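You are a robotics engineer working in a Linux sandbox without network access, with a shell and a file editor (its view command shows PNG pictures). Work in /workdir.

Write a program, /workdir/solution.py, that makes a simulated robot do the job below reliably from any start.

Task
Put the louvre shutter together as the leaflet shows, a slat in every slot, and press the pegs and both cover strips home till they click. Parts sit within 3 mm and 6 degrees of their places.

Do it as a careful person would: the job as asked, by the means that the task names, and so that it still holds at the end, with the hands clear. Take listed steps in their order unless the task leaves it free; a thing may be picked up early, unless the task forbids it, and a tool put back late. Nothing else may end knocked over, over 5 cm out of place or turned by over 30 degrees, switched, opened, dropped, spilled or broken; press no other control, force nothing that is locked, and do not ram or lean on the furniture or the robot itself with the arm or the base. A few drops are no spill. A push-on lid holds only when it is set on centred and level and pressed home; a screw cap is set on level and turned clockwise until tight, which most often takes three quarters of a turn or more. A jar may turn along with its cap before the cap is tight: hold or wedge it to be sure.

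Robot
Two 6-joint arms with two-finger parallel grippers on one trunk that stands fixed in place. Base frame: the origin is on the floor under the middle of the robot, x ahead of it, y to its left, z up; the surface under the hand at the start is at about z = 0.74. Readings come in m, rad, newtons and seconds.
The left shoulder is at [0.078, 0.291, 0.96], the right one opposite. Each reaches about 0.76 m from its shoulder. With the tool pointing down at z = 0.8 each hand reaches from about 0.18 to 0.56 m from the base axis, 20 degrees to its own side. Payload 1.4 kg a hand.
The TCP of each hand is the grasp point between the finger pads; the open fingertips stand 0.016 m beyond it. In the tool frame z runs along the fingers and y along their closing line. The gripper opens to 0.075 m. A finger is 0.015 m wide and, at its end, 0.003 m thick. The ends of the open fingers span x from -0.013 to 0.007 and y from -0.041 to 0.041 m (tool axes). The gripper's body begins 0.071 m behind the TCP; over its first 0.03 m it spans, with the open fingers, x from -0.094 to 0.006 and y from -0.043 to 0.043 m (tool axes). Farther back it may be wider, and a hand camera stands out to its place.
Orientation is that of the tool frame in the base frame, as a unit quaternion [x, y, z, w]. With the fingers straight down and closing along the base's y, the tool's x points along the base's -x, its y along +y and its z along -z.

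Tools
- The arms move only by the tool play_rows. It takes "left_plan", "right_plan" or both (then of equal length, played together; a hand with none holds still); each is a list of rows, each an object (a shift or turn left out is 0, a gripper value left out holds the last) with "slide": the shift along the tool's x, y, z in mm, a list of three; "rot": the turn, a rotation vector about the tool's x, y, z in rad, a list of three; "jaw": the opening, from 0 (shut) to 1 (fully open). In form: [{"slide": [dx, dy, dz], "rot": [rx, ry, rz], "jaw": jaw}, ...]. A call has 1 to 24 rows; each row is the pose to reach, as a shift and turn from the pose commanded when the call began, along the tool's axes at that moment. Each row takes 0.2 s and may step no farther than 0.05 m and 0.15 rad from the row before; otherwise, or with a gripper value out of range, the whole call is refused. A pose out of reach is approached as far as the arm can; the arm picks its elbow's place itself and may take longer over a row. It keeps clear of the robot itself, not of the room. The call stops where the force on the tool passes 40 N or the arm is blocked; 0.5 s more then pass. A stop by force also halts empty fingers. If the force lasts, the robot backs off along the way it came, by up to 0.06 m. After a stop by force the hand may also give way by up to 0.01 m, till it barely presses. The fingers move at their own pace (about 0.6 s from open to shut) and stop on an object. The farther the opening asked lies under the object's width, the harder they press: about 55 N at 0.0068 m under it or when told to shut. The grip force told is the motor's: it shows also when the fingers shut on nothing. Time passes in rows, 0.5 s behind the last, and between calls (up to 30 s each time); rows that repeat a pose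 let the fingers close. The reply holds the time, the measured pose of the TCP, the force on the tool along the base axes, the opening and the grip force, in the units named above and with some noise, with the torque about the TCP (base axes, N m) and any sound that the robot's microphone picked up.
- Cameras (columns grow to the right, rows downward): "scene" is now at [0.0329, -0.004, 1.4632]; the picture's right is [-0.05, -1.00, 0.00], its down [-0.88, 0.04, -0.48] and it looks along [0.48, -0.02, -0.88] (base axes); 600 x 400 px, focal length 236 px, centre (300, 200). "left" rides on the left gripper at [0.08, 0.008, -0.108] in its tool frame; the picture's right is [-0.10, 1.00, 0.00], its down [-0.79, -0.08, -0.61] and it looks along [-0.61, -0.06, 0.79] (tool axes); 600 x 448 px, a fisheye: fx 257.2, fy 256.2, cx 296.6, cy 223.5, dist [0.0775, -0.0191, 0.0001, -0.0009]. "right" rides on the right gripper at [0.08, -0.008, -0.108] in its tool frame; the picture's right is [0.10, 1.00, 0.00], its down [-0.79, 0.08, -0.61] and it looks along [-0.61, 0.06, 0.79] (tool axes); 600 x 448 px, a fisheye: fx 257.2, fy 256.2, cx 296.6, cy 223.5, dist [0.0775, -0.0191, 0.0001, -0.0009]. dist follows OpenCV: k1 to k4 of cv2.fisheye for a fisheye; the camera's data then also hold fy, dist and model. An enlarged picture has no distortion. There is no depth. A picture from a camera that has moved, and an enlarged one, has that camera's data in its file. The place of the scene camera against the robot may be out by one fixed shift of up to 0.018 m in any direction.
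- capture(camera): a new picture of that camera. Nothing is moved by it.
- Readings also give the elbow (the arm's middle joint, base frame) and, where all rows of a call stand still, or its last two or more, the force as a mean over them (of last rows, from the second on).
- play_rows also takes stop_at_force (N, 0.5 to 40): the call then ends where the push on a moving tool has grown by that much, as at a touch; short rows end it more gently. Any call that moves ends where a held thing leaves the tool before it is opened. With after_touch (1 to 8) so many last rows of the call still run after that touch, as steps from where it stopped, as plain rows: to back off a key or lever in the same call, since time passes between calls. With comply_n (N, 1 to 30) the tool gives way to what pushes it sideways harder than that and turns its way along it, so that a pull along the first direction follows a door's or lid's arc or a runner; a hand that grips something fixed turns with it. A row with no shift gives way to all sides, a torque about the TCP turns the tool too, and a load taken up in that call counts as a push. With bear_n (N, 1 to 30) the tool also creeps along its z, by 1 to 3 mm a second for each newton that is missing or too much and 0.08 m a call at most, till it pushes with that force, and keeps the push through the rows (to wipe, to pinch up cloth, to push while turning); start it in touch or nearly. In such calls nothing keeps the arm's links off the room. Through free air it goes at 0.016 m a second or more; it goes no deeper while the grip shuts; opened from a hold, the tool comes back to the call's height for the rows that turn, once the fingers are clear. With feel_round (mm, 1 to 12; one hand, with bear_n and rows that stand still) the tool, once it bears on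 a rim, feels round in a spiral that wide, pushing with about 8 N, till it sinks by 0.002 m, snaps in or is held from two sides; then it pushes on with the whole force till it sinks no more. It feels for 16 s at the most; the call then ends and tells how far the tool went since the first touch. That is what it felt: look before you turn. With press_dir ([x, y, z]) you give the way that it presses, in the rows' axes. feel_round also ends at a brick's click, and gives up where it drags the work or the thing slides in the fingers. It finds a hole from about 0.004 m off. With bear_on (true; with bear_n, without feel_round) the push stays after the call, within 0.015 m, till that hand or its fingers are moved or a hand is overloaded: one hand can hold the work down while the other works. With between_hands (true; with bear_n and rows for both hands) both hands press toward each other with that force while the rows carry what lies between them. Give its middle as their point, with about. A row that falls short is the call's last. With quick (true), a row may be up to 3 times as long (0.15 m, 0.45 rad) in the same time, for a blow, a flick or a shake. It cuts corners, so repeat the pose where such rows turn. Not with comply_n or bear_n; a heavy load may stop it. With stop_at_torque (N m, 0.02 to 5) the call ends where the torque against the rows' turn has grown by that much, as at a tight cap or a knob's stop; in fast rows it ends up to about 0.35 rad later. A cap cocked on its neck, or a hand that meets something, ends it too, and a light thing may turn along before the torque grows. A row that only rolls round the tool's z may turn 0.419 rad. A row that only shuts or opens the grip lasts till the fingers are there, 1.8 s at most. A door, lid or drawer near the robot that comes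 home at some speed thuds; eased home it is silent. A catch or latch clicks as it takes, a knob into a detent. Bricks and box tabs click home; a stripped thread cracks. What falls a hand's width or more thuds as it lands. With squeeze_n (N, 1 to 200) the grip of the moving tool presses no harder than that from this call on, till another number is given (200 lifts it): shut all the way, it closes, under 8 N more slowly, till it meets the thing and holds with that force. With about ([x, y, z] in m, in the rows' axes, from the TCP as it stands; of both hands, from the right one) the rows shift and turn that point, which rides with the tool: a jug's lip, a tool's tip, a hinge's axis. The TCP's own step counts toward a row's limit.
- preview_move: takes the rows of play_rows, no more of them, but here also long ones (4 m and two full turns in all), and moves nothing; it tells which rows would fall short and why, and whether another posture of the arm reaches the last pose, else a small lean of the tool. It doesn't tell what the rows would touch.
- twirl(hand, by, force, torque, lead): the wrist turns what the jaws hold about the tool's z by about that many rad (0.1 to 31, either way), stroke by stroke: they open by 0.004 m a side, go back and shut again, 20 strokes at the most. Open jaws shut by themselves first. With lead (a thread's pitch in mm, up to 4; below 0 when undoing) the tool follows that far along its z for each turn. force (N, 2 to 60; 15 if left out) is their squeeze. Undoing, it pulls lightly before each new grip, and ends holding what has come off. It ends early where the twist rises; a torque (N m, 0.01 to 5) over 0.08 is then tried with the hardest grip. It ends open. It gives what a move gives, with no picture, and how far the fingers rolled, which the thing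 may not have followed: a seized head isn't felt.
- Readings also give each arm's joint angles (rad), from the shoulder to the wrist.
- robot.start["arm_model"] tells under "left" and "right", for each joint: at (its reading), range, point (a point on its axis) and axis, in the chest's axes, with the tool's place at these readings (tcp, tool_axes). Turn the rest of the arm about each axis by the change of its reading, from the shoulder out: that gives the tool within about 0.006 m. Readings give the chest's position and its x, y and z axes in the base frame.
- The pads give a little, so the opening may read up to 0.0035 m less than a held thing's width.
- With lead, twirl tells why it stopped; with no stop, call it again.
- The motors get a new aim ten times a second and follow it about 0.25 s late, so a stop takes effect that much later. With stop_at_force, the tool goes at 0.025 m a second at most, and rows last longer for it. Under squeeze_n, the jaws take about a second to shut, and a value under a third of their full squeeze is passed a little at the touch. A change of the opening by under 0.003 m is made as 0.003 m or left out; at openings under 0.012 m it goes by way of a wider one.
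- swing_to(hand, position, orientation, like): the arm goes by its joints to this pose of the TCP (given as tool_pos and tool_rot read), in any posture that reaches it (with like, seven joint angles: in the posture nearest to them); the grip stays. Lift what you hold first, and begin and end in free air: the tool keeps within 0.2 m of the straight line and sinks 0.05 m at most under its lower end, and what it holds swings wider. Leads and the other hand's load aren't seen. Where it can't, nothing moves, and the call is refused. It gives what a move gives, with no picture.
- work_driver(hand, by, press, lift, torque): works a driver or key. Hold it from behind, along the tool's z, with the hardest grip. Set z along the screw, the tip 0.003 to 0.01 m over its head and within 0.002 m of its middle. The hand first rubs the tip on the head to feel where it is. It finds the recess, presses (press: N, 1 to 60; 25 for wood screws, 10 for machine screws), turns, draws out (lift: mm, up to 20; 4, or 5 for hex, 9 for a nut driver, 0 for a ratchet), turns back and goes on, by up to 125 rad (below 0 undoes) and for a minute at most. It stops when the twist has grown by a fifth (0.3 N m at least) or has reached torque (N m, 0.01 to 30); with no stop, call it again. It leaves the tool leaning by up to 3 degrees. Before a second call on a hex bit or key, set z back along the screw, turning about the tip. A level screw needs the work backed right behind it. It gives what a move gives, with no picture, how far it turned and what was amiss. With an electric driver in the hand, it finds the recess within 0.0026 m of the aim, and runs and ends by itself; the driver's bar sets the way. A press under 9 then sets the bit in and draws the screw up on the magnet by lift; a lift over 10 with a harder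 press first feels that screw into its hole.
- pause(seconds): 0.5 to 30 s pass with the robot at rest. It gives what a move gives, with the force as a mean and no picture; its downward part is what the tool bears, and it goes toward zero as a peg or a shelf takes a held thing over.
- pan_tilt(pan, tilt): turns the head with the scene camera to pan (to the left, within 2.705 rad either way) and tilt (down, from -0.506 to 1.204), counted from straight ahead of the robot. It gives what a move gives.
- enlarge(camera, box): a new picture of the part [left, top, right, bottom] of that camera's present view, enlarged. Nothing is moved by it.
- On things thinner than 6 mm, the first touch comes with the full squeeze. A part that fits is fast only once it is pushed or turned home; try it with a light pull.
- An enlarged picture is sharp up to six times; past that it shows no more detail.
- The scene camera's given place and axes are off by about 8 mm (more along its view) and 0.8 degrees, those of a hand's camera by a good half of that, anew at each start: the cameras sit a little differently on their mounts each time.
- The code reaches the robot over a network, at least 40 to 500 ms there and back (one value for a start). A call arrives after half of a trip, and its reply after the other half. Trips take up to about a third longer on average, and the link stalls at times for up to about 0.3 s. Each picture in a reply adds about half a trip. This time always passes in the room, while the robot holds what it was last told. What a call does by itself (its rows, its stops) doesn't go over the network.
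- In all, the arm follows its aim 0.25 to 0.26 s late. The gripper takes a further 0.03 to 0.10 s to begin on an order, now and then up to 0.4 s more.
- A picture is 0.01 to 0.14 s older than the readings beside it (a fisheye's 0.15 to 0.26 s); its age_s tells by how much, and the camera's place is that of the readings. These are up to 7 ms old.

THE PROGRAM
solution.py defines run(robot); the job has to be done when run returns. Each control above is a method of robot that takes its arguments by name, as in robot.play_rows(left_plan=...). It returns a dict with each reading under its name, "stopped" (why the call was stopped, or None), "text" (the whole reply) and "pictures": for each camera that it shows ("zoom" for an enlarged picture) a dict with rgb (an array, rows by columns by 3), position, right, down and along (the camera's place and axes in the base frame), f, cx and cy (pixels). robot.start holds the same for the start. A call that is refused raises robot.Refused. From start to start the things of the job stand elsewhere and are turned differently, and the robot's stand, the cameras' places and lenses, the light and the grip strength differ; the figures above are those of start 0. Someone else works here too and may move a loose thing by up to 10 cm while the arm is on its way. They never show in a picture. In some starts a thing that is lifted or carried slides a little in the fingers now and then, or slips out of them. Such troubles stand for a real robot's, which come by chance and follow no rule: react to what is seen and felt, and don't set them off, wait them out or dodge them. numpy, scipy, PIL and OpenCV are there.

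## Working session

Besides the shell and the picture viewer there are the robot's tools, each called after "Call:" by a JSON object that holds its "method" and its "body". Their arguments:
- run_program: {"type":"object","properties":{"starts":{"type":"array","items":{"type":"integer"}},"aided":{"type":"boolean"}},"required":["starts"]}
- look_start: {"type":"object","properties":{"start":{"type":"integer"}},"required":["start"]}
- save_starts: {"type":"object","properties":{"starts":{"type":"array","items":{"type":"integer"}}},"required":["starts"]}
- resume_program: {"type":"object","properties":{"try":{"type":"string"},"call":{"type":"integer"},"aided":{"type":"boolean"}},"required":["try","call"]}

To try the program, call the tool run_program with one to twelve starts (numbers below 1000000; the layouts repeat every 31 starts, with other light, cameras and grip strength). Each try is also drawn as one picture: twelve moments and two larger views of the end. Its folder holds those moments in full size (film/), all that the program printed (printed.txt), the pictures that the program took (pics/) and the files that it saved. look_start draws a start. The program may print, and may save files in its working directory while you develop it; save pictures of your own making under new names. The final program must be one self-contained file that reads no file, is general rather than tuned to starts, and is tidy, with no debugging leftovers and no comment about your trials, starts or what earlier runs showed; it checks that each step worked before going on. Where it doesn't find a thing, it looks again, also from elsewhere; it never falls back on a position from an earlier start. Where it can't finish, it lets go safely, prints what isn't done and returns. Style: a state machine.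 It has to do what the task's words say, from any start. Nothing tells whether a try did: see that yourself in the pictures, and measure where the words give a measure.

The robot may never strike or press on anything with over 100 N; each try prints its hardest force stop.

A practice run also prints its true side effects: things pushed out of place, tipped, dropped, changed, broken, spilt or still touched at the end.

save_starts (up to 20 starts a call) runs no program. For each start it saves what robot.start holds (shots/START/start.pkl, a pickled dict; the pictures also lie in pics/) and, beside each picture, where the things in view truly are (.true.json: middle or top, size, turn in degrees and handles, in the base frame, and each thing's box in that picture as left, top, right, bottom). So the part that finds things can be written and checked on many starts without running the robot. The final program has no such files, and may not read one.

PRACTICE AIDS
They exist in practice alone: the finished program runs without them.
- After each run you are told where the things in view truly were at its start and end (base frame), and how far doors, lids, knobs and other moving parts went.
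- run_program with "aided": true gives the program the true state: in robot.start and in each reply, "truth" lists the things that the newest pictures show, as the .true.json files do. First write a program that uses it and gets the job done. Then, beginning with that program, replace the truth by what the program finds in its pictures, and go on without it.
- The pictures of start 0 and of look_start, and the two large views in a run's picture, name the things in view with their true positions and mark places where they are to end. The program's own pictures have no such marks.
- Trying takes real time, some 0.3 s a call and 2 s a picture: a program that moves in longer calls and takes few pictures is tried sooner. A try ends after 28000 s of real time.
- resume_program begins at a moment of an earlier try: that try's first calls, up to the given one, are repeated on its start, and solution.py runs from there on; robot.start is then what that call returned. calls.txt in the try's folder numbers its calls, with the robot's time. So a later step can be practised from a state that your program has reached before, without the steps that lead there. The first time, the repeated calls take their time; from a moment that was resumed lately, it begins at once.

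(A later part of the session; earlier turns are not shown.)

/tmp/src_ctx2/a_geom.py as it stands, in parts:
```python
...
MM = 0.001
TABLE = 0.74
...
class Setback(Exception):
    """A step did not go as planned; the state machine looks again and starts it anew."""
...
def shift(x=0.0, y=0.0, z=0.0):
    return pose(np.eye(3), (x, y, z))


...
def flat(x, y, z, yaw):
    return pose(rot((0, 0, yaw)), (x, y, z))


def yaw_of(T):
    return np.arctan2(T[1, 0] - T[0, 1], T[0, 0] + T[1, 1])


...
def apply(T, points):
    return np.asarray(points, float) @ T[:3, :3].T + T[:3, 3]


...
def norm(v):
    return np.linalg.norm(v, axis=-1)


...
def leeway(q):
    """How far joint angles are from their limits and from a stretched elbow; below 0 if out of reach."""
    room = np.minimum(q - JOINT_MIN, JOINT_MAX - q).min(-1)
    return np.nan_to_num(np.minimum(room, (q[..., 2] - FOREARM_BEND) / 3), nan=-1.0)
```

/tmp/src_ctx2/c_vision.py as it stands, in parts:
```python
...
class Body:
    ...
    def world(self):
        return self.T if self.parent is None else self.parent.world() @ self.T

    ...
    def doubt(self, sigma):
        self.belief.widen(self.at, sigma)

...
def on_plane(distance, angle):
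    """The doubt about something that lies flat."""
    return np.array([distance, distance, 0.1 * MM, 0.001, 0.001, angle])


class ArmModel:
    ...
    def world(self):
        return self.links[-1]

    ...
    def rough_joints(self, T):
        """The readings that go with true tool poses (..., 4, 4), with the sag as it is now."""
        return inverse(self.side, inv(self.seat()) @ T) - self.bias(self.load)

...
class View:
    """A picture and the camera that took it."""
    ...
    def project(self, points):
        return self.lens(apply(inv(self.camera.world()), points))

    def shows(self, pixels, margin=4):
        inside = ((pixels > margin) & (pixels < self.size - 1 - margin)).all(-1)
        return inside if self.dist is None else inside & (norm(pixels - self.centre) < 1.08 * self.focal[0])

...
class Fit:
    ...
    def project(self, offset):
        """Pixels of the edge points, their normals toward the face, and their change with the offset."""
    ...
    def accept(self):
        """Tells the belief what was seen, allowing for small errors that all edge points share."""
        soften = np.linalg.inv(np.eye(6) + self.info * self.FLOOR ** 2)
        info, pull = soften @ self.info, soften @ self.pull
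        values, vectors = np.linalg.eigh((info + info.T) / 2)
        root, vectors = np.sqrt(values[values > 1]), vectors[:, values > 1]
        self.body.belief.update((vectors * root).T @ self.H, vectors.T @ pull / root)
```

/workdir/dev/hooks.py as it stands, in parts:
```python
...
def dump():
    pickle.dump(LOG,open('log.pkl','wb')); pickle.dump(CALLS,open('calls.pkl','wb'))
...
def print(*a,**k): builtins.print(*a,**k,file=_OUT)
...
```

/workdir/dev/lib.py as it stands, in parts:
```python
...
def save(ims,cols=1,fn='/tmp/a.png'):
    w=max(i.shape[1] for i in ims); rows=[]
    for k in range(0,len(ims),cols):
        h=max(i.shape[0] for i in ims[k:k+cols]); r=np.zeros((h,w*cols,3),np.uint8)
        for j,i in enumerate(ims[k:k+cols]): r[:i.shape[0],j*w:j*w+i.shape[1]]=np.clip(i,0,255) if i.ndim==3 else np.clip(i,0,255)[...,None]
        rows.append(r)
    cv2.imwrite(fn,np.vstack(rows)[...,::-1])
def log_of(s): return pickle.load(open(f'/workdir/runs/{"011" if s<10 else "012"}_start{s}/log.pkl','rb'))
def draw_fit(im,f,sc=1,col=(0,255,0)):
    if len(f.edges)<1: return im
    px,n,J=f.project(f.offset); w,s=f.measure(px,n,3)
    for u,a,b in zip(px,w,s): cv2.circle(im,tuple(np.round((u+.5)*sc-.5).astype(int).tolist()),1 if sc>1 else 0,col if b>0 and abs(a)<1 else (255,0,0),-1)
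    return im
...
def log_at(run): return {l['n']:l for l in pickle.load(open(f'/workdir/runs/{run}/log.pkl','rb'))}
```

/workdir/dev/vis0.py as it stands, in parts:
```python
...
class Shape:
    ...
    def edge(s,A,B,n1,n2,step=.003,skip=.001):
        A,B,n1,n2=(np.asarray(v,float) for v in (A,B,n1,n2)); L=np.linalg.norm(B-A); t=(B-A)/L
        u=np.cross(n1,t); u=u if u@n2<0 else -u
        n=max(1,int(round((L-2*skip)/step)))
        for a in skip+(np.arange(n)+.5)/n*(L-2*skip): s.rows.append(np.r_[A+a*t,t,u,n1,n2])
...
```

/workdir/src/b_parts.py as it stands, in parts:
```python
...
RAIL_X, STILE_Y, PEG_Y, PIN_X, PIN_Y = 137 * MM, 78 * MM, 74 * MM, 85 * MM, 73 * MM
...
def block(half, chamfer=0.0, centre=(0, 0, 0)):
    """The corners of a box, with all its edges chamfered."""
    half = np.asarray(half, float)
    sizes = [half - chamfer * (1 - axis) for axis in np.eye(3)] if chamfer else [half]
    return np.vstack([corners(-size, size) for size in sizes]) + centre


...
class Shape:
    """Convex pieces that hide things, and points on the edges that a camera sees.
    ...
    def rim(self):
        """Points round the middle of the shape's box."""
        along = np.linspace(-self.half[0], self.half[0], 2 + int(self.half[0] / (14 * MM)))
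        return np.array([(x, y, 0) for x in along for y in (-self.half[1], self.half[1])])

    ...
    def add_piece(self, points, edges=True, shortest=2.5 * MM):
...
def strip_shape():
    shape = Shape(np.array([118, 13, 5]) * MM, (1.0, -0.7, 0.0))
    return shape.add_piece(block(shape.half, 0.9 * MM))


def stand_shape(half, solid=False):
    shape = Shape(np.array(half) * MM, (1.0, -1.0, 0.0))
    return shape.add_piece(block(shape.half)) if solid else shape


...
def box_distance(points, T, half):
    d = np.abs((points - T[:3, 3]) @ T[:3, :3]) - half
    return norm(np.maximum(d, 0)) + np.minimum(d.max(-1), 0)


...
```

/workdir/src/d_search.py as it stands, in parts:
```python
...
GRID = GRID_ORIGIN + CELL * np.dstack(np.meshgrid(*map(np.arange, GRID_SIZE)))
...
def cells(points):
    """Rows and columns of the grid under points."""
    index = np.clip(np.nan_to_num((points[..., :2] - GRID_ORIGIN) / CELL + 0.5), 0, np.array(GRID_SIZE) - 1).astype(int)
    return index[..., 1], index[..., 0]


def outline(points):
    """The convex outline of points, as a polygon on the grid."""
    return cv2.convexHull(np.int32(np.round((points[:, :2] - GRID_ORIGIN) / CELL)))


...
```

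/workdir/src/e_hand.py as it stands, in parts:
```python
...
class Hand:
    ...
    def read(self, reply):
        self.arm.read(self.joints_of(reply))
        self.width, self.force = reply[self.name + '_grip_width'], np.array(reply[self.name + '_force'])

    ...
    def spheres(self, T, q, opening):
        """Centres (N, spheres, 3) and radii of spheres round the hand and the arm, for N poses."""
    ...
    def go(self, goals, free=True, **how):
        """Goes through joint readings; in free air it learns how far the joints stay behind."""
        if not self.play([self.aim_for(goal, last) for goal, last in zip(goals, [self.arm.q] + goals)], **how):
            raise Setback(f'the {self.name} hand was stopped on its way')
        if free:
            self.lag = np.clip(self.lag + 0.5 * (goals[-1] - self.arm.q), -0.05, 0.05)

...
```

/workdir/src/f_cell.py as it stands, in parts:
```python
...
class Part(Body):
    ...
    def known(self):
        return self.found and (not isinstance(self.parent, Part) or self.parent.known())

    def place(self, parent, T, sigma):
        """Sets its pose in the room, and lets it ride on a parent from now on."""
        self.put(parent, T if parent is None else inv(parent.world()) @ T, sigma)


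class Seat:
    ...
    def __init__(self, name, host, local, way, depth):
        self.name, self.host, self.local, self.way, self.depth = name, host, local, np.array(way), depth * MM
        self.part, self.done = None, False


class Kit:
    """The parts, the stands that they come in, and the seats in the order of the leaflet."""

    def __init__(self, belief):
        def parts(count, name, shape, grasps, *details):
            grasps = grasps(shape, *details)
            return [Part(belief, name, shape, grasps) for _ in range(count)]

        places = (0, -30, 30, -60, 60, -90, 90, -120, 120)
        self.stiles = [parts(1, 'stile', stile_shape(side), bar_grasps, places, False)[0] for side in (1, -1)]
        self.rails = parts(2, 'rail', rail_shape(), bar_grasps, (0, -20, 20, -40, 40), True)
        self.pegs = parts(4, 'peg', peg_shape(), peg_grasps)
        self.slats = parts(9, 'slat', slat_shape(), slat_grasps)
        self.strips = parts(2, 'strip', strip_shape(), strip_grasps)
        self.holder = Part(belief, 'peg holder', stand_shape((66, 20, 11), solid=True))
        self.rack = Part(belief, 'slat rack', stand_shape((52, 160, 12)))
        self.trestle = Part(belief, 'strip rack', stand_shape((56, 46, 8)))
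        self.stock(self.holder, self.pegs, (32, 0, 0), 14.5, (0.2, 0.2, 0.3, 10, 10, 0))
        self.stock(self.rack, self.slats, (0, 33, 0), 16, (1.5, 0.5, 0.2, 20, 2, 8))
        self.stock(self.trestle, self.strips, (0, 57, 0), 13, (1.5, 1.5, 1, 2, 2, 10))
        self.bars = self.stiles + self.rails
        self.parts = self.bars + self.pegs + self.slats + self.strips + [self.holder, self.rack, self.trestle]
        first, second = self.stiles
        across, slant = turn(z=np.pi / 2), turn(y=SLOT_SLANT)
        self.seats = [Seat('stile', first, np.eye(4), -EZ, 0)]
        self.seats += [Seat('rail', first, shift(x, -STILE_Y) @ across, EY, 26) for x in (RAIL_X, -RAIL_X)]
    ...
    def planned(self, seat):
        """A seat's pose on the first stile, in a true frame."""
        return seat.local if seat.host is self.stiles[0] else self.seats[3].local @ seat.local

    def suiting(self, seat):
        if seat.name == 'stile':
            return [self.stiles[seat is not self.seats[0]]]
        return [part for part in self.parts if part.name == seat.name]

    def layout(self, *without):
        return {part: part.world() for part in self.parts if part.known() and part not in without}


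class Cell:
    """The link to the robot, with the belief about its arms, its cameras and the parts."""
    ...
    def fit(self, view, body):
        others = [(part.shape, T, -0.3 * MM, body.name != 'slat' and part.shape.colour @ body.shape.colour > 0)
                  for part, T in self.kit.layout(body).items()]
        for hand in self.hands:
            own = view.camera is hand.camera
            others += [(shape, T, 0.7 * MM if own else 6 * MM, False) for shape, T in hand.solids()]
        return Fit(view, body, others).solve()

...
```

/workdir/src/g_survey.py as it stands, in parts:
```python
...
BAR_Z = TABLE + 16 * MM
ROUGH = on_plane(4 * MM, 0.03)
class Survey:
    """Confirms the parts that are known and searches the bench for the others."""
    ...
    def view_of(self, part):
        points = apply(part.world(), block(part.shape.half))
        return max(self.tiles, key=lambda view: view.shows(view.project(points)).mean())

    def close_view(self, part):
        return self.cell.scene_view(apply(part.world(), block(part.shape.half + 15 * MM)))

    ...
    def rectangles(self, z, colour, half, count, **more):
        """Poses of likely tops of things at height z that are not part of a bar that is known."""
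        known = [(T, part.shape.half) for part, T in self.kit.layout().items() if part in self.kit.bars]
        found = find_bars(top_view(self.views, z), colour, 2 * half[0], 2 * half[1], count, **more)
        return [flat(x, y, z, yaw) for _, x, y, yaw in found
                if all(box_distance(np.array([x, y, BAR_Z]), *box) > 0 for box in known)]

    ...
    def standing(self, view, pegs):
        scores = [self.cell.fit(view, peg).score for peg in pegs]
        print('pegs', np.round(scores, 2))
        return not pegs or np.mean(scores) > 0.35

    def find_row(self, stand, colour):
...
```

View /tmp/a.png

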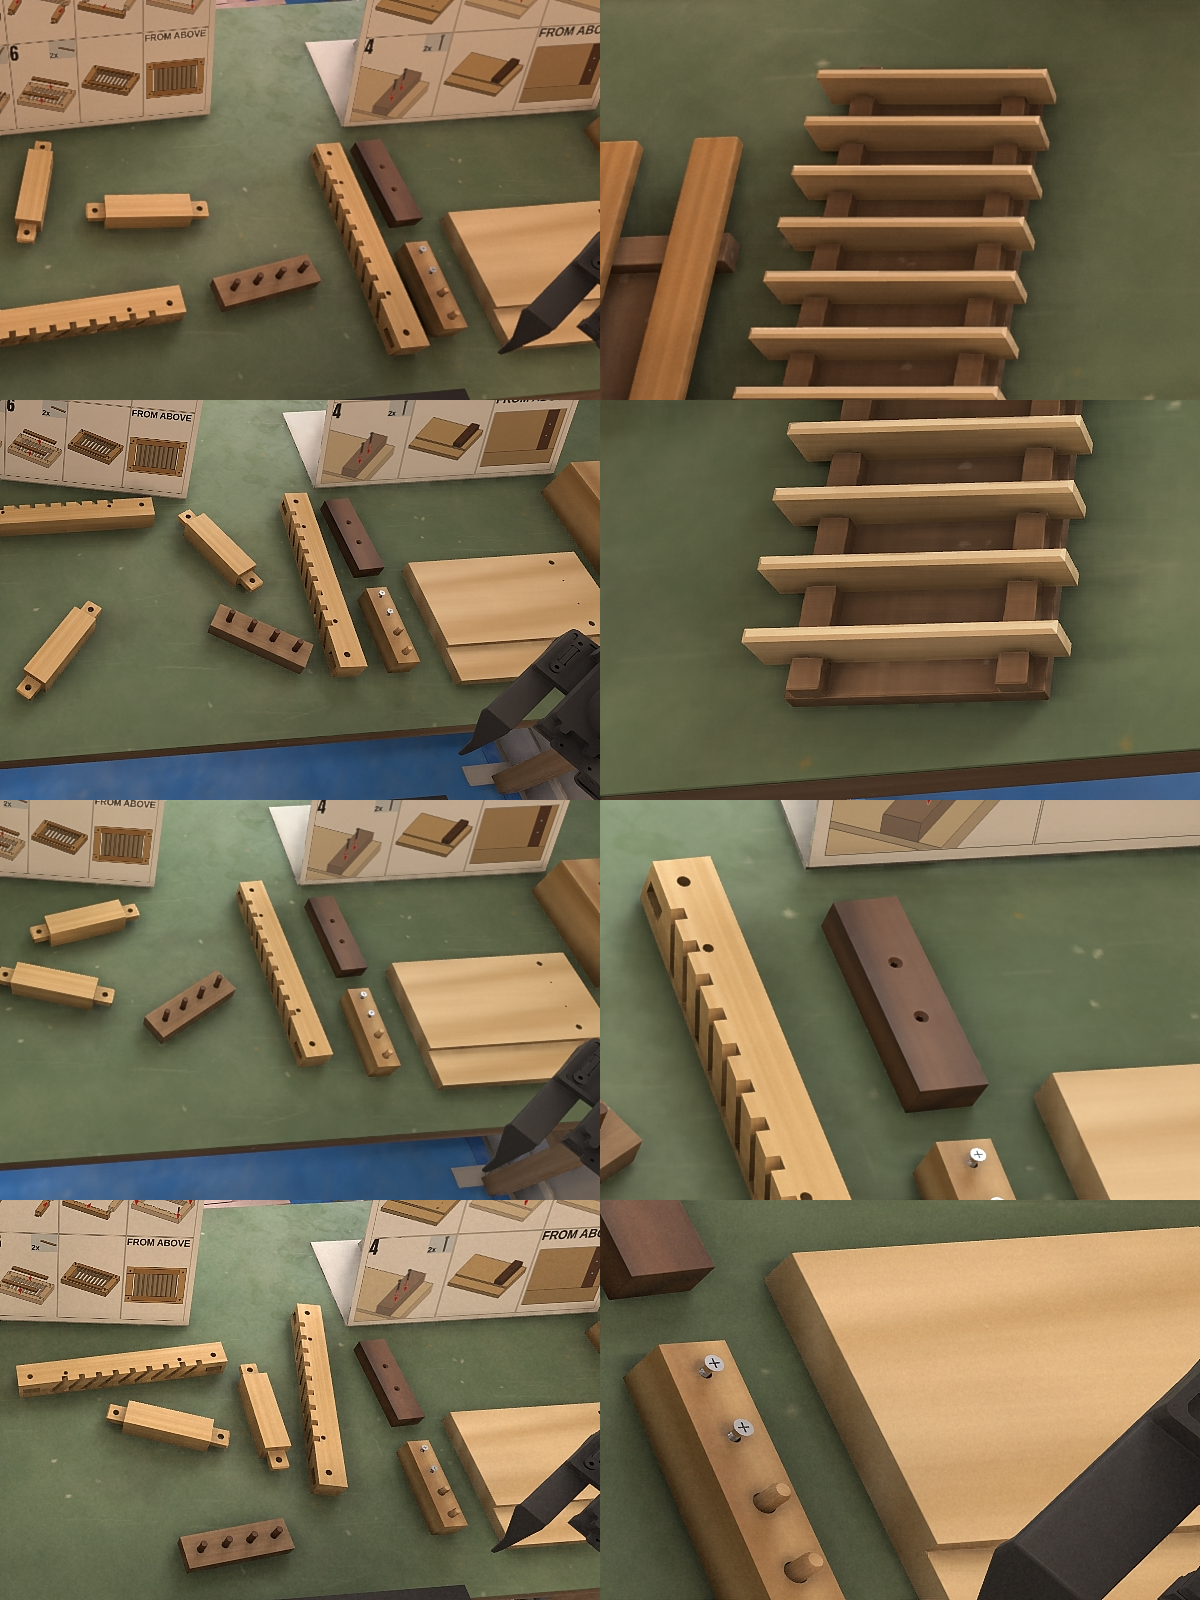

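```bash
cd /workdir && python3 - <<'E'
p='src/f_cell.py'; s=open(p).read()
s=s.replace('''        others = [(part.shape, T, -0.3 * MM, body.name != 'slat' and part.shape.colour @ body.shape.colour > 0)
                  for part, T in self.kit.layout(body).items()]''','''        pale = ('stile', 'rail', 'strip')
        others = [(part.shape, T, -0.3 * MM, body.name in pale and part.name in pale + ('slat',))
                  for part, T in self.kit.layout(body).items()]''')
open(p,'w').write(s)
E
cat > dev/t12.py <<'E'
exec(open('/workdir/dev/lib.py').read())
class R: pass
def fake(s):
    old=s>=10
    L=log_of(s) if old else list(log_at(f'024_start{s}').values())
    r=R(); r.start=pickle.load(open(f'/workdir/shots/{s}/start.pkl','rb')); c=Cell(r); n=[0]
    for h in c.hands: h.read(L[0]['r'])
    def pic(cam,box=None):
        n[0]+=1
        if n[0]<=3: return L[n[0]-1]['pic']
        for l in ([] if old else L[3:]):
            if np.abs(np.array(l['box'])-box).max()<5: return l['pic']
        return L[1 if (box[0]+box[2])/2<(L[1]['box'][2]+L[2]['box'][0])/2 else 2]['pic']
    c.picture=pic; return L,c
if __name__=='__main__':
  for s in map(int,sys.argv[1:]):
    t=time.time(); L,c=fake(s); sv=Survey(c); k=c.kit
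    print(s,[p.name for p in k.parts if not p.known()],k.holder.T[:2,3],f'{time.time()-t:.0f}s',flush=True)
    c.picture=None; c.robot=None; c.overview=None; c.bench=sv.bench
    pickle.dump(c,open(f'/tmp/surv{s}.pkl','wb'))
E
export OMP_NUM_THREADS=1 OPENBLAS_NUM_THREADS=1; (python3 dev/t12.py 0 1 2 3 4 5 6 7 8 9 > /tmp/o1 2>&1 &) ; python3 dev/t12.py 10 11 12 13 14 15 16 17 18 19 > /tmp/o2 2>&1; sleep 20; cat /tmp/o1 /tmp/o2 | tr '\n' ' ' | sed 's/s /s\n/g' | paste -sd' ' | fold -w 200
```

```text
pegs [0.93 0.91 0.91 0.88] 0 [] [ 0.3309 -0.2936] 32s pegs [0.08 0.08 0.06 0.06] pegs [0.   0.07 0.   0.  ] 1 ['peg', 'peg', 'peg', 'peg', 'peg holder'] [0.3359 0.2251] 26s pegs [0.84 0.87 0.82 0.82] 
2 [] [ 0.2747 -0.2284] 30s pegs [0.92 0.92 0.91 0.93] 3 [] [ 0.4494 -0.2167] 31s pegs [0.9  0.88 0.13 0.13] 4 [] [ 0.3905 -0.2655] 32s pegs [0.88 0.85 0.84 0.83] 5 [] [ 0.367  -0.2498] 36s pegs [0.85 
0.81 0.84 0.83] 6 [] [ 0.2495 -0.2422] 32s pegs [0.87 0.86 0.84 0.84] 7 [] [ 0.3426 -0.3568] 28s pegs [0.94 0.93 0.91 0.9 ] 8 [] [ 0.2915 -0.3122] 26s pegs [0.93 0.93 0.91 0.91] 9 [] [ 0.4173 -0.3284]
 29s pegs [0.94 0.94 0.94 0.93] 10 [] [ 0.4249 -0.2401] 28s pegs [0.95 0.94 0.93 0.93] 11 [] [ 0.3104 -0.2443] 29s pegs [0.97 0.95 0.93 0.91] 12 [] [ 0.407  -0.2241] 36s pegs [0.96 0.95 0.95 0.95] 13 
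[] [ 0.3522 -0.2485] 34s pegs [0.9  0.87 0.59 0.79] 14 [] [ 0.3732 -0.2319] 30s pegs [0.96 0.95 0.93 0.93] 15 [] [ 0.3951 -0.2498] 34s pegs [0.5  0.96 0.96 0.97] 16 [] [ 0.4433 -0.3854] 30s pegs [0.98
 0.96 0.96 0.95] 17 ['stile'] [ 0.2568 -0.2854] 33s pegs [0.98 0.97 0.96 0.96] 18 [] [ 0.4563 -0.2067] 28s pegs [0.96 0.96 0.96 0.97] 19 [] [ 0.2676 -0.321 ] 29s
```

```bash
cd /workdir && cat > /tmp/v.py <<'E'
import sys; sys.argv=sys.argv[:1]
__name__='x'
exec(open('/workdir/dev/t12.py').read())
import cProfile,pstats
ims=[]
for s in (1,4):
    L,c=fake(s)
    pr=cProfile.Profile(); pr.enable(); sv=Survey(c); pr.disable()
    if s==1: pstats.Stats(pr).sort_stats('tottime').print_stats(8)
    h=c.kit.holder; h.found=True
    for T in sv.rectangles(TABLE+22*MM,h.shape.colour,h.shape.half,12)[:4]:
        h.place(None,T@shift(z=-.011),ROUGH); f=c.fit(sv.view_of(h),h); print(T[:2,3],np.degrees(yaw_of(T)).round(),f.score,f.count,f.offset)
        if norm(T[:2,3]-((.42,-.33) if s==1 else (.4,-.27)))<.04:
            v=sv.close_view(h); im=v.rgb.astype(np.uint8).copy(); f=c.fit(v,h); draw_fit(im,f); print('zoom',f.score); f.accept()
            for p in c.kit.pegs: draw_fit(im,c.fit(v,p),col=(0,255,255))
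            ims.append(im)
save(ims,2)
E
python3 /tmp/v.py 2>&1 | grep -v '^$' | cut -c1-150
```

```text
pegs [0.08 0.08 0.06 0.06]
pegs [0.   0.07 0.   0.  ]
         377539 function calls (375385 primitive calls) in 29.807 seconds
   Ordered by: internal time
   List reduced from 346 to 8 due to restriction <8>
   ncalls  tottime  percall  cumtime  percall filename:lineno(function)
      330    4.264    0.013    4.264    0.013 {warpAffine}
        5    3.561    0.712   20.231    4.046 /workdir/src/d_search.py:45(find_bars)
      990    2.790    0.003    2.790    0.003 {blur}
     1652    2.365    0.001    2.365    0.001 {dilate}
      330    2.006    0.006    2.006    0.006 {split}
    14567    1.956    0.000    1.956    0.000 {method 'reduce' of 'numpy.ufunc' objects}
       52    1.857    0.036    4.954    0.095 /workdir/src/c_vision.py:223(guesses)
[ 0.4041 -0.3092] 58.0 0.870825053344475 172 [ 0.0014 -0.0017 -0.     -0.0003 -0.0001 -0.0234]
zoom 0.8685851683569401
[ 0.5715 -0.5027] 4.0 0.8433775093366647 176 [-0.0034 -0.0004 -0.0001  0.0003  0.     -0.0092]
[0.5734 0.2102] 86.0 0.6116836366789757 42 [-0.0002 -0.0009  0.     -0.     -0.      0.0044]
[ 0.401  -0.4924] 176.0 0.3002340361891559 181 [-0.0114  0.002  -0.      0.0001  0.0003  0.0606]
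pegs [0.9  0.88 0.13 0.13]
[ 0.3884 -0.2657] 68.0 0.8431075497152085 185 [ 0.0008 -0.0019 -0.     -0.0003  0.0002  0.0184]
zoom 0.774834558375516
[0.6152 0.2376] 86.0 0.6482989217372054 45 [-0.0024 -0.0008 -0.     -0.0001  0.0002  0.0275]
[ 0.4292 -0.4581] 176.0 0.2881308889746543 183 [-0.0085  0.0046  0.0002  0.0004  0.0003  0.0517]
[ 0.5976 -0.471 ] 4.0 0.5595748147617026 179 [-0.0017 -0.0018 -0.0002  0.0003 -0.0001 -0.0178]
```

View /tmp/a.png

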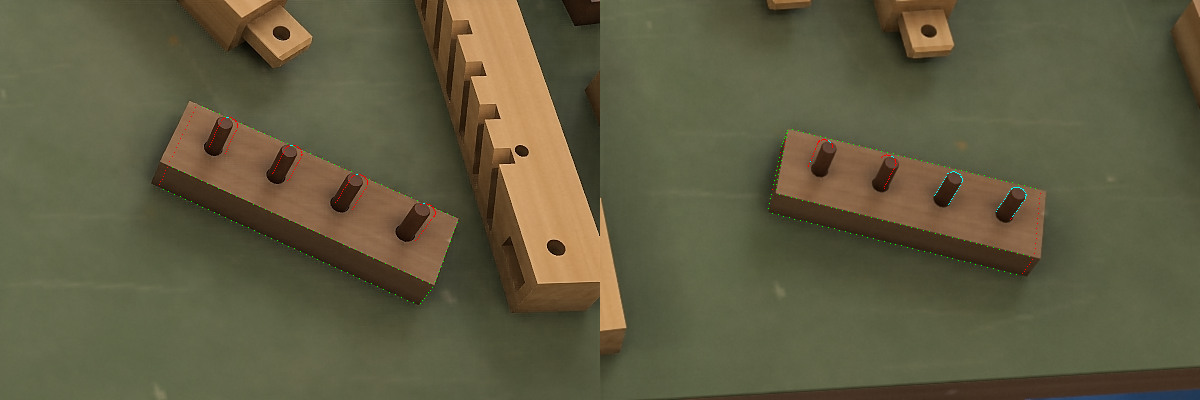

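```bash
cd /workdir && cat > /tmp/v.py <<'E'
exec(open('/workdir/dev/lib.py').read())
for s in (0,2,3,5,7,8):
    c=pickle.load(open(f'/tmp/surv{s}.pkl','rb')); L=list(log_at(f'024_start{s}').values()); h=c.kit.holder
    V=[View(l['pic'],c.head) for l in L[1:]]
    v=max([v for v in V if v.shows(v.project(apply(h.world(),block(h.shape.half)))).all()],key=lambda v:v.focal[0])
    o=[]
    for hl in (66,67,68,69,70):
        h.shape=stand_shape((hl,20,11),True); h.doubt(on_plane(.002,.005)); o.append(c.fit(v,h).score)
    h.shape=stand_shape((68,20,11),True)
    for w in (19,20,21):
        h.shape=stand_shape((68,w,11),True); o.append(c.fit(v,h).score)
    p=c.kit.strips[0]; p.doubt(np.array([2,1,1,0,0,0])*MM); o2=[]
    for hl in (115,116,117,118,119,120):
        sh=Shape(np.array([hl,13,5])*MM,(1,-.7,0)); p.shape=sh.add_piece(block(sh.half,.9*MM)); o2.append(c.fit(V[0],p).score)
    print(s,np.round(o,2),np.round(o2,3))
E
python3 /tmp/v.py
```

```text
0 [0.87 0.88 0.95 0.86 0.85 0.69 0.95 0.69] [0.893 0.925 0.946 0.928 0.901 0.863]
2 [0.87 0.88 0.97 0.88 0.86 0.7  0.97 0.7 ] [0.801 0.813 0.804 0.793 0.796 0.789]
3 [0.85 0.86 0.94 0.84 0.83 0.68 0.94 0.68] [0.908 0.93  0.924 0.888 0.889 0.888]
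5 [0.85 0.85 0.95 0.85 0.84 0.71 0.95 0.69] [0.884 0.902 0.897 0.887 0.863 0.858]
7 [0.84 0.84 0.94 0.84 0.83 0.69 0.94 0.68] [0.775 0.783 0.759 0.745 0.737 0.733]
8 [0.87 0.88 0.93 0.85 0.83 0.46 0.93 0.66] [0.849 0.87  0.864 0.872 0.856 0.81 ]
```

```bash
cd /workdir && sed -i 's/stand_shape((66, 20, 11)/stand_shape((68, 20, 11)/; s/(0.2, 0.2, 0.3, 10, 10, 0)/(0.4, 0.4, 0.3, 15, 15, 0)/' src/f_cell.py && sed -i 's/np.array(\[118, 13, 5\])/np.array([117, 13, 5])/' src/b_parts.py && python3 - <<'E'
p='src/g_survey.py'; s=open(p).read()
s=s.replace('''        scores = [self.cell.fit(view, peg).score for peg in pegs]
        print('pegs', np.round(scores, 2))
        return not pegs or np.mean(scores) > 0.35
''','''        return not pegs or np.mean([self.cell.fit(view, peg).score for peg in pegs]) > 0.4
''')
open(p,'w').write(s)
E
export OMP_NUM_THREADS=1 OPENBLAS_NUM_THREADS=1; (python3 dev/t12.py 0 1 2 3 4 5 6 7 8 9 > /tmp/o1 2>&1 &) ; (python3 dev/t12.py 10 11 12 13 14 15 16 17 18 19 > /tmp/o2 2>&1 &); sleep 3
cat > src/h_plan.py <<'E'


# ---------------------------------------------------------------- planning

PLATE = shift(0.03, 0, 0.87), np.array([0.1, 0.4, 0.025])
LOW_THINGS = TABLE + 50 * MM
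FRAME_BOX = shift(y=-STILE_Y - 15 * MM), np.array([160, 118, 16]) * MM
SHUT = 0.0


def lattice(xs, ys, yaws):
    return np.array([flat(x, y, BAR_Z, yaw) for x, y, yaw in itertools.product(xs, ys, yaws)])


def spread(poses, points):
    """Points (P, 3) placed by many poses (N, 4, 4)."""
    return points @ poses[:, :3, :3].transpose(0, 2, 1) + poses[:, None, :3, 3]


def backed(T, way, distance):
    return shift(*-distance * way) @ T


class Move:
    """A hand takes a part with one of its grasps and brings it to a pose, which may be that of a seat."""

    def __init__(self, cost, hand, part, grasp, turns, target, seat):
        self.cost, self.hand, self.part, self.target, self.seat = cost, hand, part, target, seat
        grasps = part.grasps
        self.taken, self.held, self.opening, self.roll = (a[grasp] for a in (grasps.taken, grasps.held,
                                                                             grasps.opening, grasps.roll))
        self.first_turn, self.last_turn = grasps.turns[list(turns)]


class Planner:
    """Rates poses by the room that the joints and the hand have there, and chooses moves by that.

    A layout maps parts to their poses.
    """

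    def __init__(self, cell, bench):
        self.cell, self.kit, self.bench = cell, cell.kit, bench
        self.buffers = lattice(np.arange(bench.front + 0.02, 0.62, 0.025), np.arange(-0.5, 0.2, 0.025),
                               np.arange(24) * np.pi / 12)

    def gaps(self, points, layout):
        """How far points are from everything on and round the bench."""
        at, z = cells(points), points[..., 2]
        gap = np.minimum(np.hypot(self.bench.to_low[at], np.maximum(z - LOW_THINGS, 0)), self.bench.to_tall[at])
        gap = np.minimum(np.minimum(gap, z - TABLE), box_distance(points, *PLATE))
        for part, T in layout.items():
            gap = np.minimum(gap, box_distance(points, T, part.shape.half))
        return gap

    def clearance(self, hand, T, q, opening, layout, touched=(), avoid=None):
        """The least gap round an arm at N poses; its fingers may be at the touched parts."""
        centres, radii = hand.spheres(T, q, opening)
        gap = self.gaps(centres, {part: U for part, U in layout.items() if part not in touched}) - radii
        body = radii > 2 * MM
        for part in set(touched) & set(layout):
            gap[:, body] = np.minimum(gap[:, body], box_distance(centres[:, body], layout[part], part.shape.half)
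                                      - radii[body] + 4 * MM)
        if avoid is not None:
            gap = np.minimum(gap, (norm(centres[:, :, None] - avoid[0]) - avoid[1]).min(-1) - radii)
        return gap.min(-1)

    def rate(self, hand, T, away, least, layout=None, opening=SHUT, **more):
        """The cost of tool poses (..., 4, 4), each with a second pose that the tool also has to reach."""
        q = hand.arm.rough_joints(T)
        room = np.minimum(leeway(q), leeway(hand.arm.rough_joints(away)) + 0.03)
        cost = np.where(room > least, 0.15 / np.maximum(room, least), np.inf)
        fine = np.isfinite(cost)
        if layout is not None and fine.any():
            gap = self.clearance(hand, T[fine], q[fine], np.broadcast_to(opening, fine.shape)[fine], layout, **more)
            cost[fine] += np.where(gap > 0, 3 * MM / (np.abs(gap) + 2 * MM), np.inf)
        return cost

    def taking(self, hand, part, T, layout=None):
        """Costs (..., turns, grasps) of taking a part at poses (..., 4, 4)."""
        grasps = part.grasps
        tools = T[..., None, None, :, :] @ grasps.turns[:, None] @ grasps.taken
        return grasps.cost + self.rate(hand, tools, shift(z=30 * MM) @ tools, 0.1, layout, grasps.opening,
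                                       touched=[part])

    def placing(self, hand, part, T, seat=None, layout=None, held=None):
        """Costs (..., turns, grasps) of bringing a part to poses (..., 4, 4) on the bench or in a seat."""
        grasps, free = part.grasps, seat is None or not seat.depth
        held = grasps.held if held is None else held
        tools = T[..., None, None, :, :] @ grasps.turns[:, None] @ held
        away = shift(z=30 * MM) @ T if free else T @ seat.outside(seat.depth + 10 * MM)
        away = away[..., None, None, :, :] @ grasps.turns[:, None] @ held
        touched = [] if part in self.kit.bars else [p for p in layout or () if p.seat]
        return self.rate(hand, tools, away, 0.11 if free else 0.13, layout, 2 * part.shape.half[1] + 12 * MM,
                         touched=touched)

    def transfer(self, part, layout, target, seat=None):
        """The best move of a part to a pose, if there is one."""
        rest, moves = {p: T for p, T in layout.items() if p is not part}, []
        if part in self.kit.bars and self.crowding(part, target, seat, rest):
            return None
        for hand in self.cell.hands:
            first = self.taking(hand, part, layout[part], layout)
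            if np.isfinite(first).any():
                last = self.placing(hand, part, target, seat, rest)
                cost = first.min(0) + last.min(0)
                k = cost.argmin()
                moves.append(Move(cost[k], hand, part, k, (first[:, k].argmin(), last[:, k].argmin()), target, seat))
        return cheapest(moves)

    def crowding(self, part, target, seat, layout):
        """The loose bars that lie where a bar is to go, or in its way there."""
        poses = [target, target @ seat.outside(seat.depth + 8 * MM)] if seat else [target]
        points = spread(np.array(poses), part.shape.rim())
        return [p for p in self.kit.bars if p in layout and not p.seat
                and box_distance(points, layout[p], p.shape.half).min() < 8 * MM]

    def floor_room(self, points, layout):
        """How far flat things, given as points (N, P, 3), are from all else and from the bench's edge."""
        gap = self.bench.room[cells(points)].min(-1)
        for part, T in layout.items():
            near = gap > 0
            gap[near] = np.minimum(gap[near], box_distance(points[near], T, part.shape.half).min(-1))
        return gap

    def set_aside(self, part, layout, site):
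        """The best move of a bar to a free spot from which it can later be brought to its seat."""
        seats = [seat for seat in self.kit.frame_seats if part in self.kit.suiting(seat) and not seat.part]
        rest = {p: T for p, T in layout.items() if p is not part}
        points = spread(self.buffers, part.shape.rim())
        room = np.minimum(self.floor_room(points, rest),
                          box_distance(points, site @ FRAME_BOX[0], FRAME_BOX[1]).min(-1))
        spots, room = self.buffers[room > 14 * MM], room[room > 14 * MM]
        there = onward = np.inf
        for hand in self.cell.hands:
            first = self.taking(hand, part, layout[part], layout).min(0)
            last = np.max([self.placing(hand, part, site @ seat.local, seat).min(0) for seat in seats[:1]], 0)
            there = np.minimum(there, self.spot_costs(hand, part, spots, part.grasps.held, first))
            onward = np.minimum(onward, self.spot_costs(hand, part, spots, part.grasps.taken, last + part.grasps.cost))
        cost, moves = there + np.minimum(onward, 12) + 0.015 / room, []
        for k in np.argsort(cost)[:8]:
            move = self.transfer(part, layout, spots[k]) if np.isfinite(cost[k]) else None
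            if move:
                move.cost += min(onward[k], 12) + 0.015 / room[k]
                moves.append(move)
        return cheapest(moves)

    def spot_costs(self, hand, part, spots, tools, costs):
        """For many spots, the cost of the best of the few cheapest grasps, by reach alone."""
        few = np.argsort(costs)[:40]
        poses = spots[:, None, None] @ part.grasps.turns[:, None] @ tools[few]
        return (self.rate(hand, poses, shift(z=30 * MM) @ poses, 0.13) + costs[few]).min((1, 2))

    def delivery(self, layout, site, seat):
        target = site @ self.kit.planned(seat)
        return cheapest([self.transfer(part, layout, target, seat) for part in self.kit.suiting(seat)
                         if part in layout and not part.seat])

    def next_move(self, layout, site, seat):
        """The move that fills a seat, or else one that clears the way for it or brings its bar nearer."""
        loose = [part for part in self.kit.bars if part in layout and not part.seat]
        move = self.delivery(layout, site, seat)
        if seat not in self.kit.frame_seats:
            return move
        inside = [part for part in loose if (not move or part is not move.part) and box_distance(
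            apply(layout[part], part.shape.rim()), site @ FRAME_BOX[0], FRAME_BOX[1]).min() < 10 * MM]
        if move and move.cost < 6:
            return move
        wanted = [part for part in loose if part in self.kit.suiting(seat)]
        target = site @ seat.local
        crowd = self.crowding(self.kit.suiting(seat)[0], target, seat, layout)
        for group in (crowd, wanted, inside, loose)[bool(move):2 if move else 4]:
            options = []
            for option in filter(None, (self.set_aside(part, layout, site) for part in group)):
                after = self.delivery({**layout, option.part: option.target}, site, seat)
                if (after and (not move or option.cost + 1 < move.cost)) or (not move and group is not wanted):
                    options.append(option)
            if options:
                return cheapest(options)
        return move

    def rehearse(self, layout, site):
        """The cost of building the frame at a site."""
        layout, cost, seats = dict(layout), 0.0, list(self.kit.frame_seats)
        try:
            for _ in range(10):
                move = self.next_move(layout, site, seats[0])
                if not move:
                    break
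                layout[move.part], cost = move.target, cost + move.cost + 0.5
                if move.seat:
                    move.seat.part, move.part.seat = move.part, seats.pop(0)
                if not seats:
                    return cost
            return cost + 30 * len(seats)
        finally:
            for seat in self.kit.frame_seats:
                if seat.part:
                    seat.part.seat = seat.part = None

    def site_costs(self, sites, layout):
        """By reach alone, the cost of the outermost seats of each kind at many sites."""
        total = np.zeros(len(sites))
        for number, weight in ((0, 0.5), (1, 1), (2, 1), (3, 1), (4, 1), (5, 1), (6, 1), (7, 1), (8, 2), (16, 2),
                               (17, 1), (18, 1)):
            seat, cost, fine = self.kit.seats[number], np.inf, np.isfinite(total)
            part = self.kit.suiting(seat)[0]
            for hand in self.cell.hands:
                first = part.grasps.cost
                if part not in self.kit.bars:
                    first = np.min([self.taking(hand, p, layout[p]).min(0) for p in self.kit.suiting(seat)], 0)
                few = np.argsort(first)[:12 if part in self.kit.bars else 4]
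                if np.isfinite(first[few[0]]):
                    last = self.placing(hand, part, sites[fine] @ self.kit.planned(seat), seat,
                                        held=part.grasps.held[few])
                    cost = np.minimum(cost, (last + first[few]).min((1, 2)))
            total[fine] += weight * cost
        return total

    def choose_site(self):
        """The pose of the first stile at which the whole shutter is easiest to build."""
        layout = self.kit.layout()
        sites = lattice(np.arange(self.bench.front + 0.09, 0.6, 0.015), np.arange(-0.3, 0.2, 0.015),
                        np.arange(36) * np.pi / 18) @ shift(y=STILE_Y)
        area = np.array([(x, y, 0) for x in np.linspace(-155, 155, 12) for y in np.linspace(-200, 18, 9)]) * MM
        room = self.floor_room(spread(sites, area), {p: T for p, T in layout.items() if p not in self.kit.bars})
        sites, room = sites[room > 10 * MM], room[room > 10 * MM]
        cost, tried = self.site_costs(sites, layout) + 0.03 / room, []
        while np.isfinite(cost).any() and (len(tried) < 5 or (len(tried) < 12 and min(tried)[0] > 60)):
            k = cost.argmin()
            tried.append((cost[k] + self.rehearse(layout, sites[k]), k))
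            print('site', np.round((sites[k] @ shift(y=-STILE_Y))[:2, 3], 3), round(np.degrees(yaw_of(sites[k]))), round(room[k], 3), round(cost[k], 1), round(tried[-1][0], 1))
            cost[norm((sites - sites[k]).reshape(-1, 16) * np.tile((0.1, 0.1, 0, 1), 4)) < 0.045] = np.inf
        if not tried:
            raise Setback('there is no room for the shutter')
        return sites[min(tried)[1]]


def cheapest(moves):
    return min((move for move in moves if move and np.isfinite(move.cost)), key=lambda move: move.cost, default=None)
E
python3 - <<'E'
p='/workdir/src/f_cell.py'; s=open(p).read()
s=s.replace('''        self.part, self.done = None, False
''','''        self.part, self.done = None, False

    def outside(self, distance):
        """The shift, in the seat's own axes, of a part that still has that far to go."""
        return shift(*-distance * self.way @ self.local[:3, :3])
''')
open(p,'w').write(s)
E
cat > dev/t13.py <<'E'
exec(open('/workdir/dev/lib.py').read())
def picture_of(c,P,site,layout):
    im=np.zeros(GRID.shape[:2]+(3,),np.uint8); b=c.bench
    im[b.room>0]=(60,100,60); im[b.to_low==0]=(120,120,120); im[b.to_tall==0]=(200,60,60)
    for p,T in layout.items(): cv2.fillConvexPoly(im,outline(apply(T,block(p.shape.half))),(230,200,120) if p.grasps else (110,70,40))
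    for p,T in layout.items():
        if p.grasps: cv2.fillConvexPoly(im,outline(apply(T,block(p.shape.half))),(230,200,120))
    if site is not None:
        for s in c.kit.frame_seats: cv2.polylines(im,[outline(apply(site@s.local,block(c.kit.suiting(s)[0].shape.half)))],True,(0,255,255) if s.depth else (255,0,255))
    return np.ascontiguousarray(im.transpose(1,0,2)[::-1,::-1])[60:]
if __name__=='__main__':
  for s in map(int,sys.argv[1:]):
    c=pickle.load(open(f'/tmp/surv{s}.pkl','rb')); P=Planner(c,c.bench); t=time.time(); lay=c.kit.layout(); print('== start',s,'front %.3f left %.3f'%(c.bench.front,c.bench.left_edge))
    try: site=P.choose_site()
    except Exception as e: print('ERR',repr(e)); site=None
    cv2.imwrite(f'/tmp/site{s}.png',picture_of(c,P,site,lay)[...,::-1]); o=[]
    if site is not None:
        seats=list(c.kit.seats)
        for _ in range(30):
            m=P.next_move(lay,site,seats[0])
            if not m: o.append('FAIL:'+seats.pop(0).name)
            else:
                o.append(f"{m.hand.name[0].upper()}{m.part.name[:2]}{'' if m.seat else '*'}:{m.cost:.1f}"); lay[m.part]=m.target
                if m.seat: m.seat.part,m.part.seat=m.part,seats.pop(0)
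            if not seats: break
    print(' '.join(o),f'{time.time()-t:.0f}s',flush=True)
E
sleep 300; cat /tmp/o1 /tmp/o2 | cut -c1-60 | paste -sd' '
```

```text
0 [] [ 0.3309 -0.2959] 40s 1 [] [ 0.4048 -0.3104] 33s 2 [] [ 0.2754 -0.2296] 31s 3 [] [ 0.45   -0.2186] 25s 4 [] [ 0.3895 -0.2674] 26s 5 [] [ 0.3665 -0.2522] 28s 6 [] [ 0.2494 -0.2446] 27s 7 [] [ 0.3422 -0.3589] 22s 8 [] [ 0.2917 -0.3146] 24s 9 [] [ 0.4178 -0.3303] 25s 10 [] [ 0.4244 -0.2411] 38s 11 [] [ 0.31   -0.2465] 37s 12 [] [ 0.407 -0.226] 32s 13 [] [ 0.3529 -0.2499] 23s 14 [] [ 0.3726 -0.2336] 24s 15 [] [ 0.3948 -0.252 ] 30s 16 [] [ 0.4445 -0.3863] 27s 17 ['stile'] [ 0.2566 -0.2873] 25s 18 [] [ 0.4561 -0.2075] 27s 19 [] [ 0.2681 -0.3226] 24s
```

```bash
cd /workdir && export OMP_NUM_THREADS=1 OPENBLAS_NUM_THREADS=1; sleep 15; (timeout 500 python3 dev/t13.py 0 1 > /tmp/o1 2>&1 &) ; timeout 500 python3 dev/t13.py 2 3 > /tmp/o2 2>&1; sleep 10; cat /tmp/o1 /tmp/o2
```

```text
== start 0 front 0.174 left 0.458
site [ 0.309 -0.03 ] 90 0.034 7.6 17.4
site [ 0.339 -0.045] 100 0.023 8.3 17.6
site [ 0.354 -0.03 ] 80 0.031 8.6 18.7
site [ 0.384 -0.03 ] 160 0.032 8.7 20.1
site [ 0.384 -0.075] 130 0.036 8.7 20.0
Rst:2.9 Rra:1.7 Rra:1.8 Rst:1.4 Rpe:0.9 Rpe:1.1 Rpe:0.7 Rpe:0.8 Lsl:1.0 Lsl:1.0 Lsl:1.0 Lsl:1.0 Lsl:1.0 Lsl:1.1 Lsl:1.1 Lsl:1.1 Lsl:1.2 Lst:1.8 Lst:2.3 15s
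== start 1 front 0.264 left 0.470
site [ 0.384 -0.06 ] 90 0.024 10.0 20.8
site [ 0.429 -0.06 ] 100 0.025 11.1 26.4
site [ 0.414 -0.045] 80 0.026 11.5 27.0
site [ 0.459 -0.105] 140 0.014 12.9 28.3
site [ 0.429 -0.06 ] 180 0.01 14.1 29.7
Rst:3.9 Lra:1.6 Rra:1.6 Rst:1.7 Rpe:0.9 Rpe:1.2 Rpe:0.8 Rpe:0.9 Lsl:1.2 Lsl:1.1 Lsl:1.1 Lsl:1.1 Lsl:1.2 Lsl:1.2 Lsl:1.2 Lsl:1.4 Lsl:1.8 Lst:2.2 Lst:2.5 11s
== start 2 front 0.222 left 0.490
site [ 0.402 -0.045] 100 0.04 9.2 22.1
site [ 0.402 -0.075] 110 0.036 9.4 21.8
site [ 0.402 -0.105] 120 0.02 9.9 26.6
site [ 0.432 -0.06 ] 140 0.03 10.1 27.0
site [ 0.402 -0.015] 90 0.02 10.2 28.3
Rra*:2.4 Lst:2.5 Rra:1.5 Rra:1.6 Rst:2.0 Rpe:0.8 Rpe:1.2 Rpe:0.7 Rpe:1.0 Lsl:1.2 Lsl:1.1 Lsl:1.1 Lsl:1.1 Lsl:1.2 Lsl:1.2 Lsl:1.3 Lsl:1.6 Lsl:2.0 Lst:2.1 Lst:2.4 20s
== start 3 front 0.250 left 0.506
site [0.37 0.03] 90 0.024 9.9 20.7
site [0.4   0.015] 100 0.016 11.0 22.4
site [0.43 0.06] 180 0.026 11.0 35.1
site [0.445 0.   ] 130 0.013 11.9 29.8
site [0.415 0.03 ] 80 0.015 12.1 23.2
Lst:1.4 Lra:2.3 Rra:3.2 Rst:1.9 Rpe:1.1 FAIL:peg Rpe:0.8 Rpe:0.9 Lsl:1.1 Lsl:1.1 Lsl:1.1 Lsl:1.1 Lsl:1.1 Lsl:1.2 Lsl:1.4 Lsl:1.7 Lsl:2.2 Lst:1.8 Lst:2.2 13s
```

```bash
cd /workdir && python3 - <<'E'
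p='/workdir/src/h_plan.py'; s=open(p).read()
a=s.index('    def rehearse'); b=s.index('    def site_costs')
s=s[:a]+'''    def rehearse(self, layout, site):
        """The cost of building the shutter at a site."""
        layout, cost, seats = dict(layout), 0.0, list(self.kit.seats)
        for _ in range(len(seats) + 6):
            move = seats and self.next_move(layout, site, seats[0])
            if not move:
                break
            layout[move.part], cost = move.target, cost + move.cost + 0.5
            if move.seat:
                move.seat.part, move.part.seat = move.part, seats.pop(0)
        for seat in self.kit.seats:
            if seat.part:
                seat.part.seat = seat.part = None
        return cost + (100 + 5 * len(seats) if seats else 0)

'''+s[b:]
s=s.replace("min(tried)[0] > 60","min(tried)[0] > 100")
open(p,'w').write(s)
E
export OMP_NUM_THREADS=1 OPENBLAS_NUM_THREADS=1; (timeout 570 python3 dev/t13.py 3 4 5 6 7 8 9 10 11 > /tmp/o1 2>&1 &) ; timeout 570 python3 dev/t13.py 12 13 14 15 16 18 19 > /tmp/o2 2>&1; sleep 5; cat /tmp/o1 /tmp/o2 | grep -v ^site | sed 's/\(Lsl:[0-9.]* \)\{7\}//'
```

```text
== start 3 front 0.250 left 0.506
Rra*:2.8 Lst:1.6 Rra:1.7 Rra:3.7 Rst*:3.1 Lst:2.0 Rpe:0.9 Rpe:1.3 Rpe:1.0 Rpe:1.4 Lsl:1.7 Lsl:2.2 Lst:1.9 Lst:2.2 18s
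== start 4 front 0.298 left 0.500
Rst*:3.4 Lst:1.7 Rra:2.1 Rra:1.8 Rst:2.0 Rpe:1.0 Rpe:1.6 Rpe:0.8 Rpe:1.0 Lsl:1.8 Lsl:2.2 Lst:1.9 Lst:2.5 8s
== start 5 front 0.306 left 0.502
Rst:1.9 Rra:2.1 Rra:1.7 Rst:2.2 Rpe:1.0 Lpe:1.6 Rpe:0.8 Rpe:0.9 Lsl:1.8 Lsl:2.3 Lst:1.9 Lst:2.4 8s
== start 12 front 0.330 left 0.502
ERR Setback('there is no room for the shutter')
 4s
== start 13 front 0.284 left 0.384
ERR Setback('there is no room for the shutter')
 4s
== start 14 front 0.302 left 0.410
ERR Setback('there is no room for the shutter')
 4s
== start 15 front 0.330 left 0.438
ERR Setback('there is no room for the shutter')
 3s
== start 16 front 0.320 left 0.394
ERR Setback('there is no room for the shutter')
 4s
== start 18 front 0.326 left 0.496
ERR Setback('there is no room for the shutter')
 3s
== start 19 front 0.202 left 0.438
Rst:1.4 Lra:1.8 Rra:1.3 Rst:1.7 Rpe:0.8 Rpe:1.2 Rpe:0.7 Rpe:0.9 Lsl:1.3 Lsl:1.4 Lst:2.3 Lst:2.5 19s
```

```bash
cd /workdir && sleep 100; cat /tmp/o1 | grep -v ^site | sed 's/\(Lsl:[0-9.]* \)\{7\}//' | tail -12; python3 - <<'E'
import cv2,numpy as np
ims=[cv2.imread(f'/tmp/site{s}.png')[:, 20:620] for s in (0,3,4,12,13,14,15,16)]
cv2.imwrite('/tmp/a.png',np.vstack([np.hstack(ims[i:i+2]) for i in range(0,8,2)]))
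E
```

```text
== start 7 front 0.272 left 0.402
ERR Setback('there is no room for the shutter')
 5s
== start 8 front 0.226 left 0.458
Rst:3.0 Rra:1.7 Rra:1.6 Rst:1.7 Rpe:0.9 Rpe:1.2 Rpe:0.7 Rpe:0.8 Lsl:1.3 Lsl:1.6 Lst:1.9 Lst:2.2 19s
== start 9 front 0.320 left 0.456
Rst:3.8 Lra:1.7 Rra:1.7 Rst*:4.9 Rst:2.7 Rpe:1.0 Rpe:1.5 Rpe:0.8 Rpe:1.0 Lsl:2.2 Lsl:2.7 Lst:2.1 Lst:2.7 8s
== start 10 front 0.310 left 0.490
ERR Setback('there is no room for the shutter')
 5s
== start 11 front 0.272 left 0.438
Rst:2.7 Lra:1.8 Rra:1.6 Rst:2.2 Rpe:0.9 Rpe:1.3 Rpe:0.7 Rpe:1.0 Lsl:1.7 Lsl:2.0 Lst:2.2 Lst:2.5 15s
```

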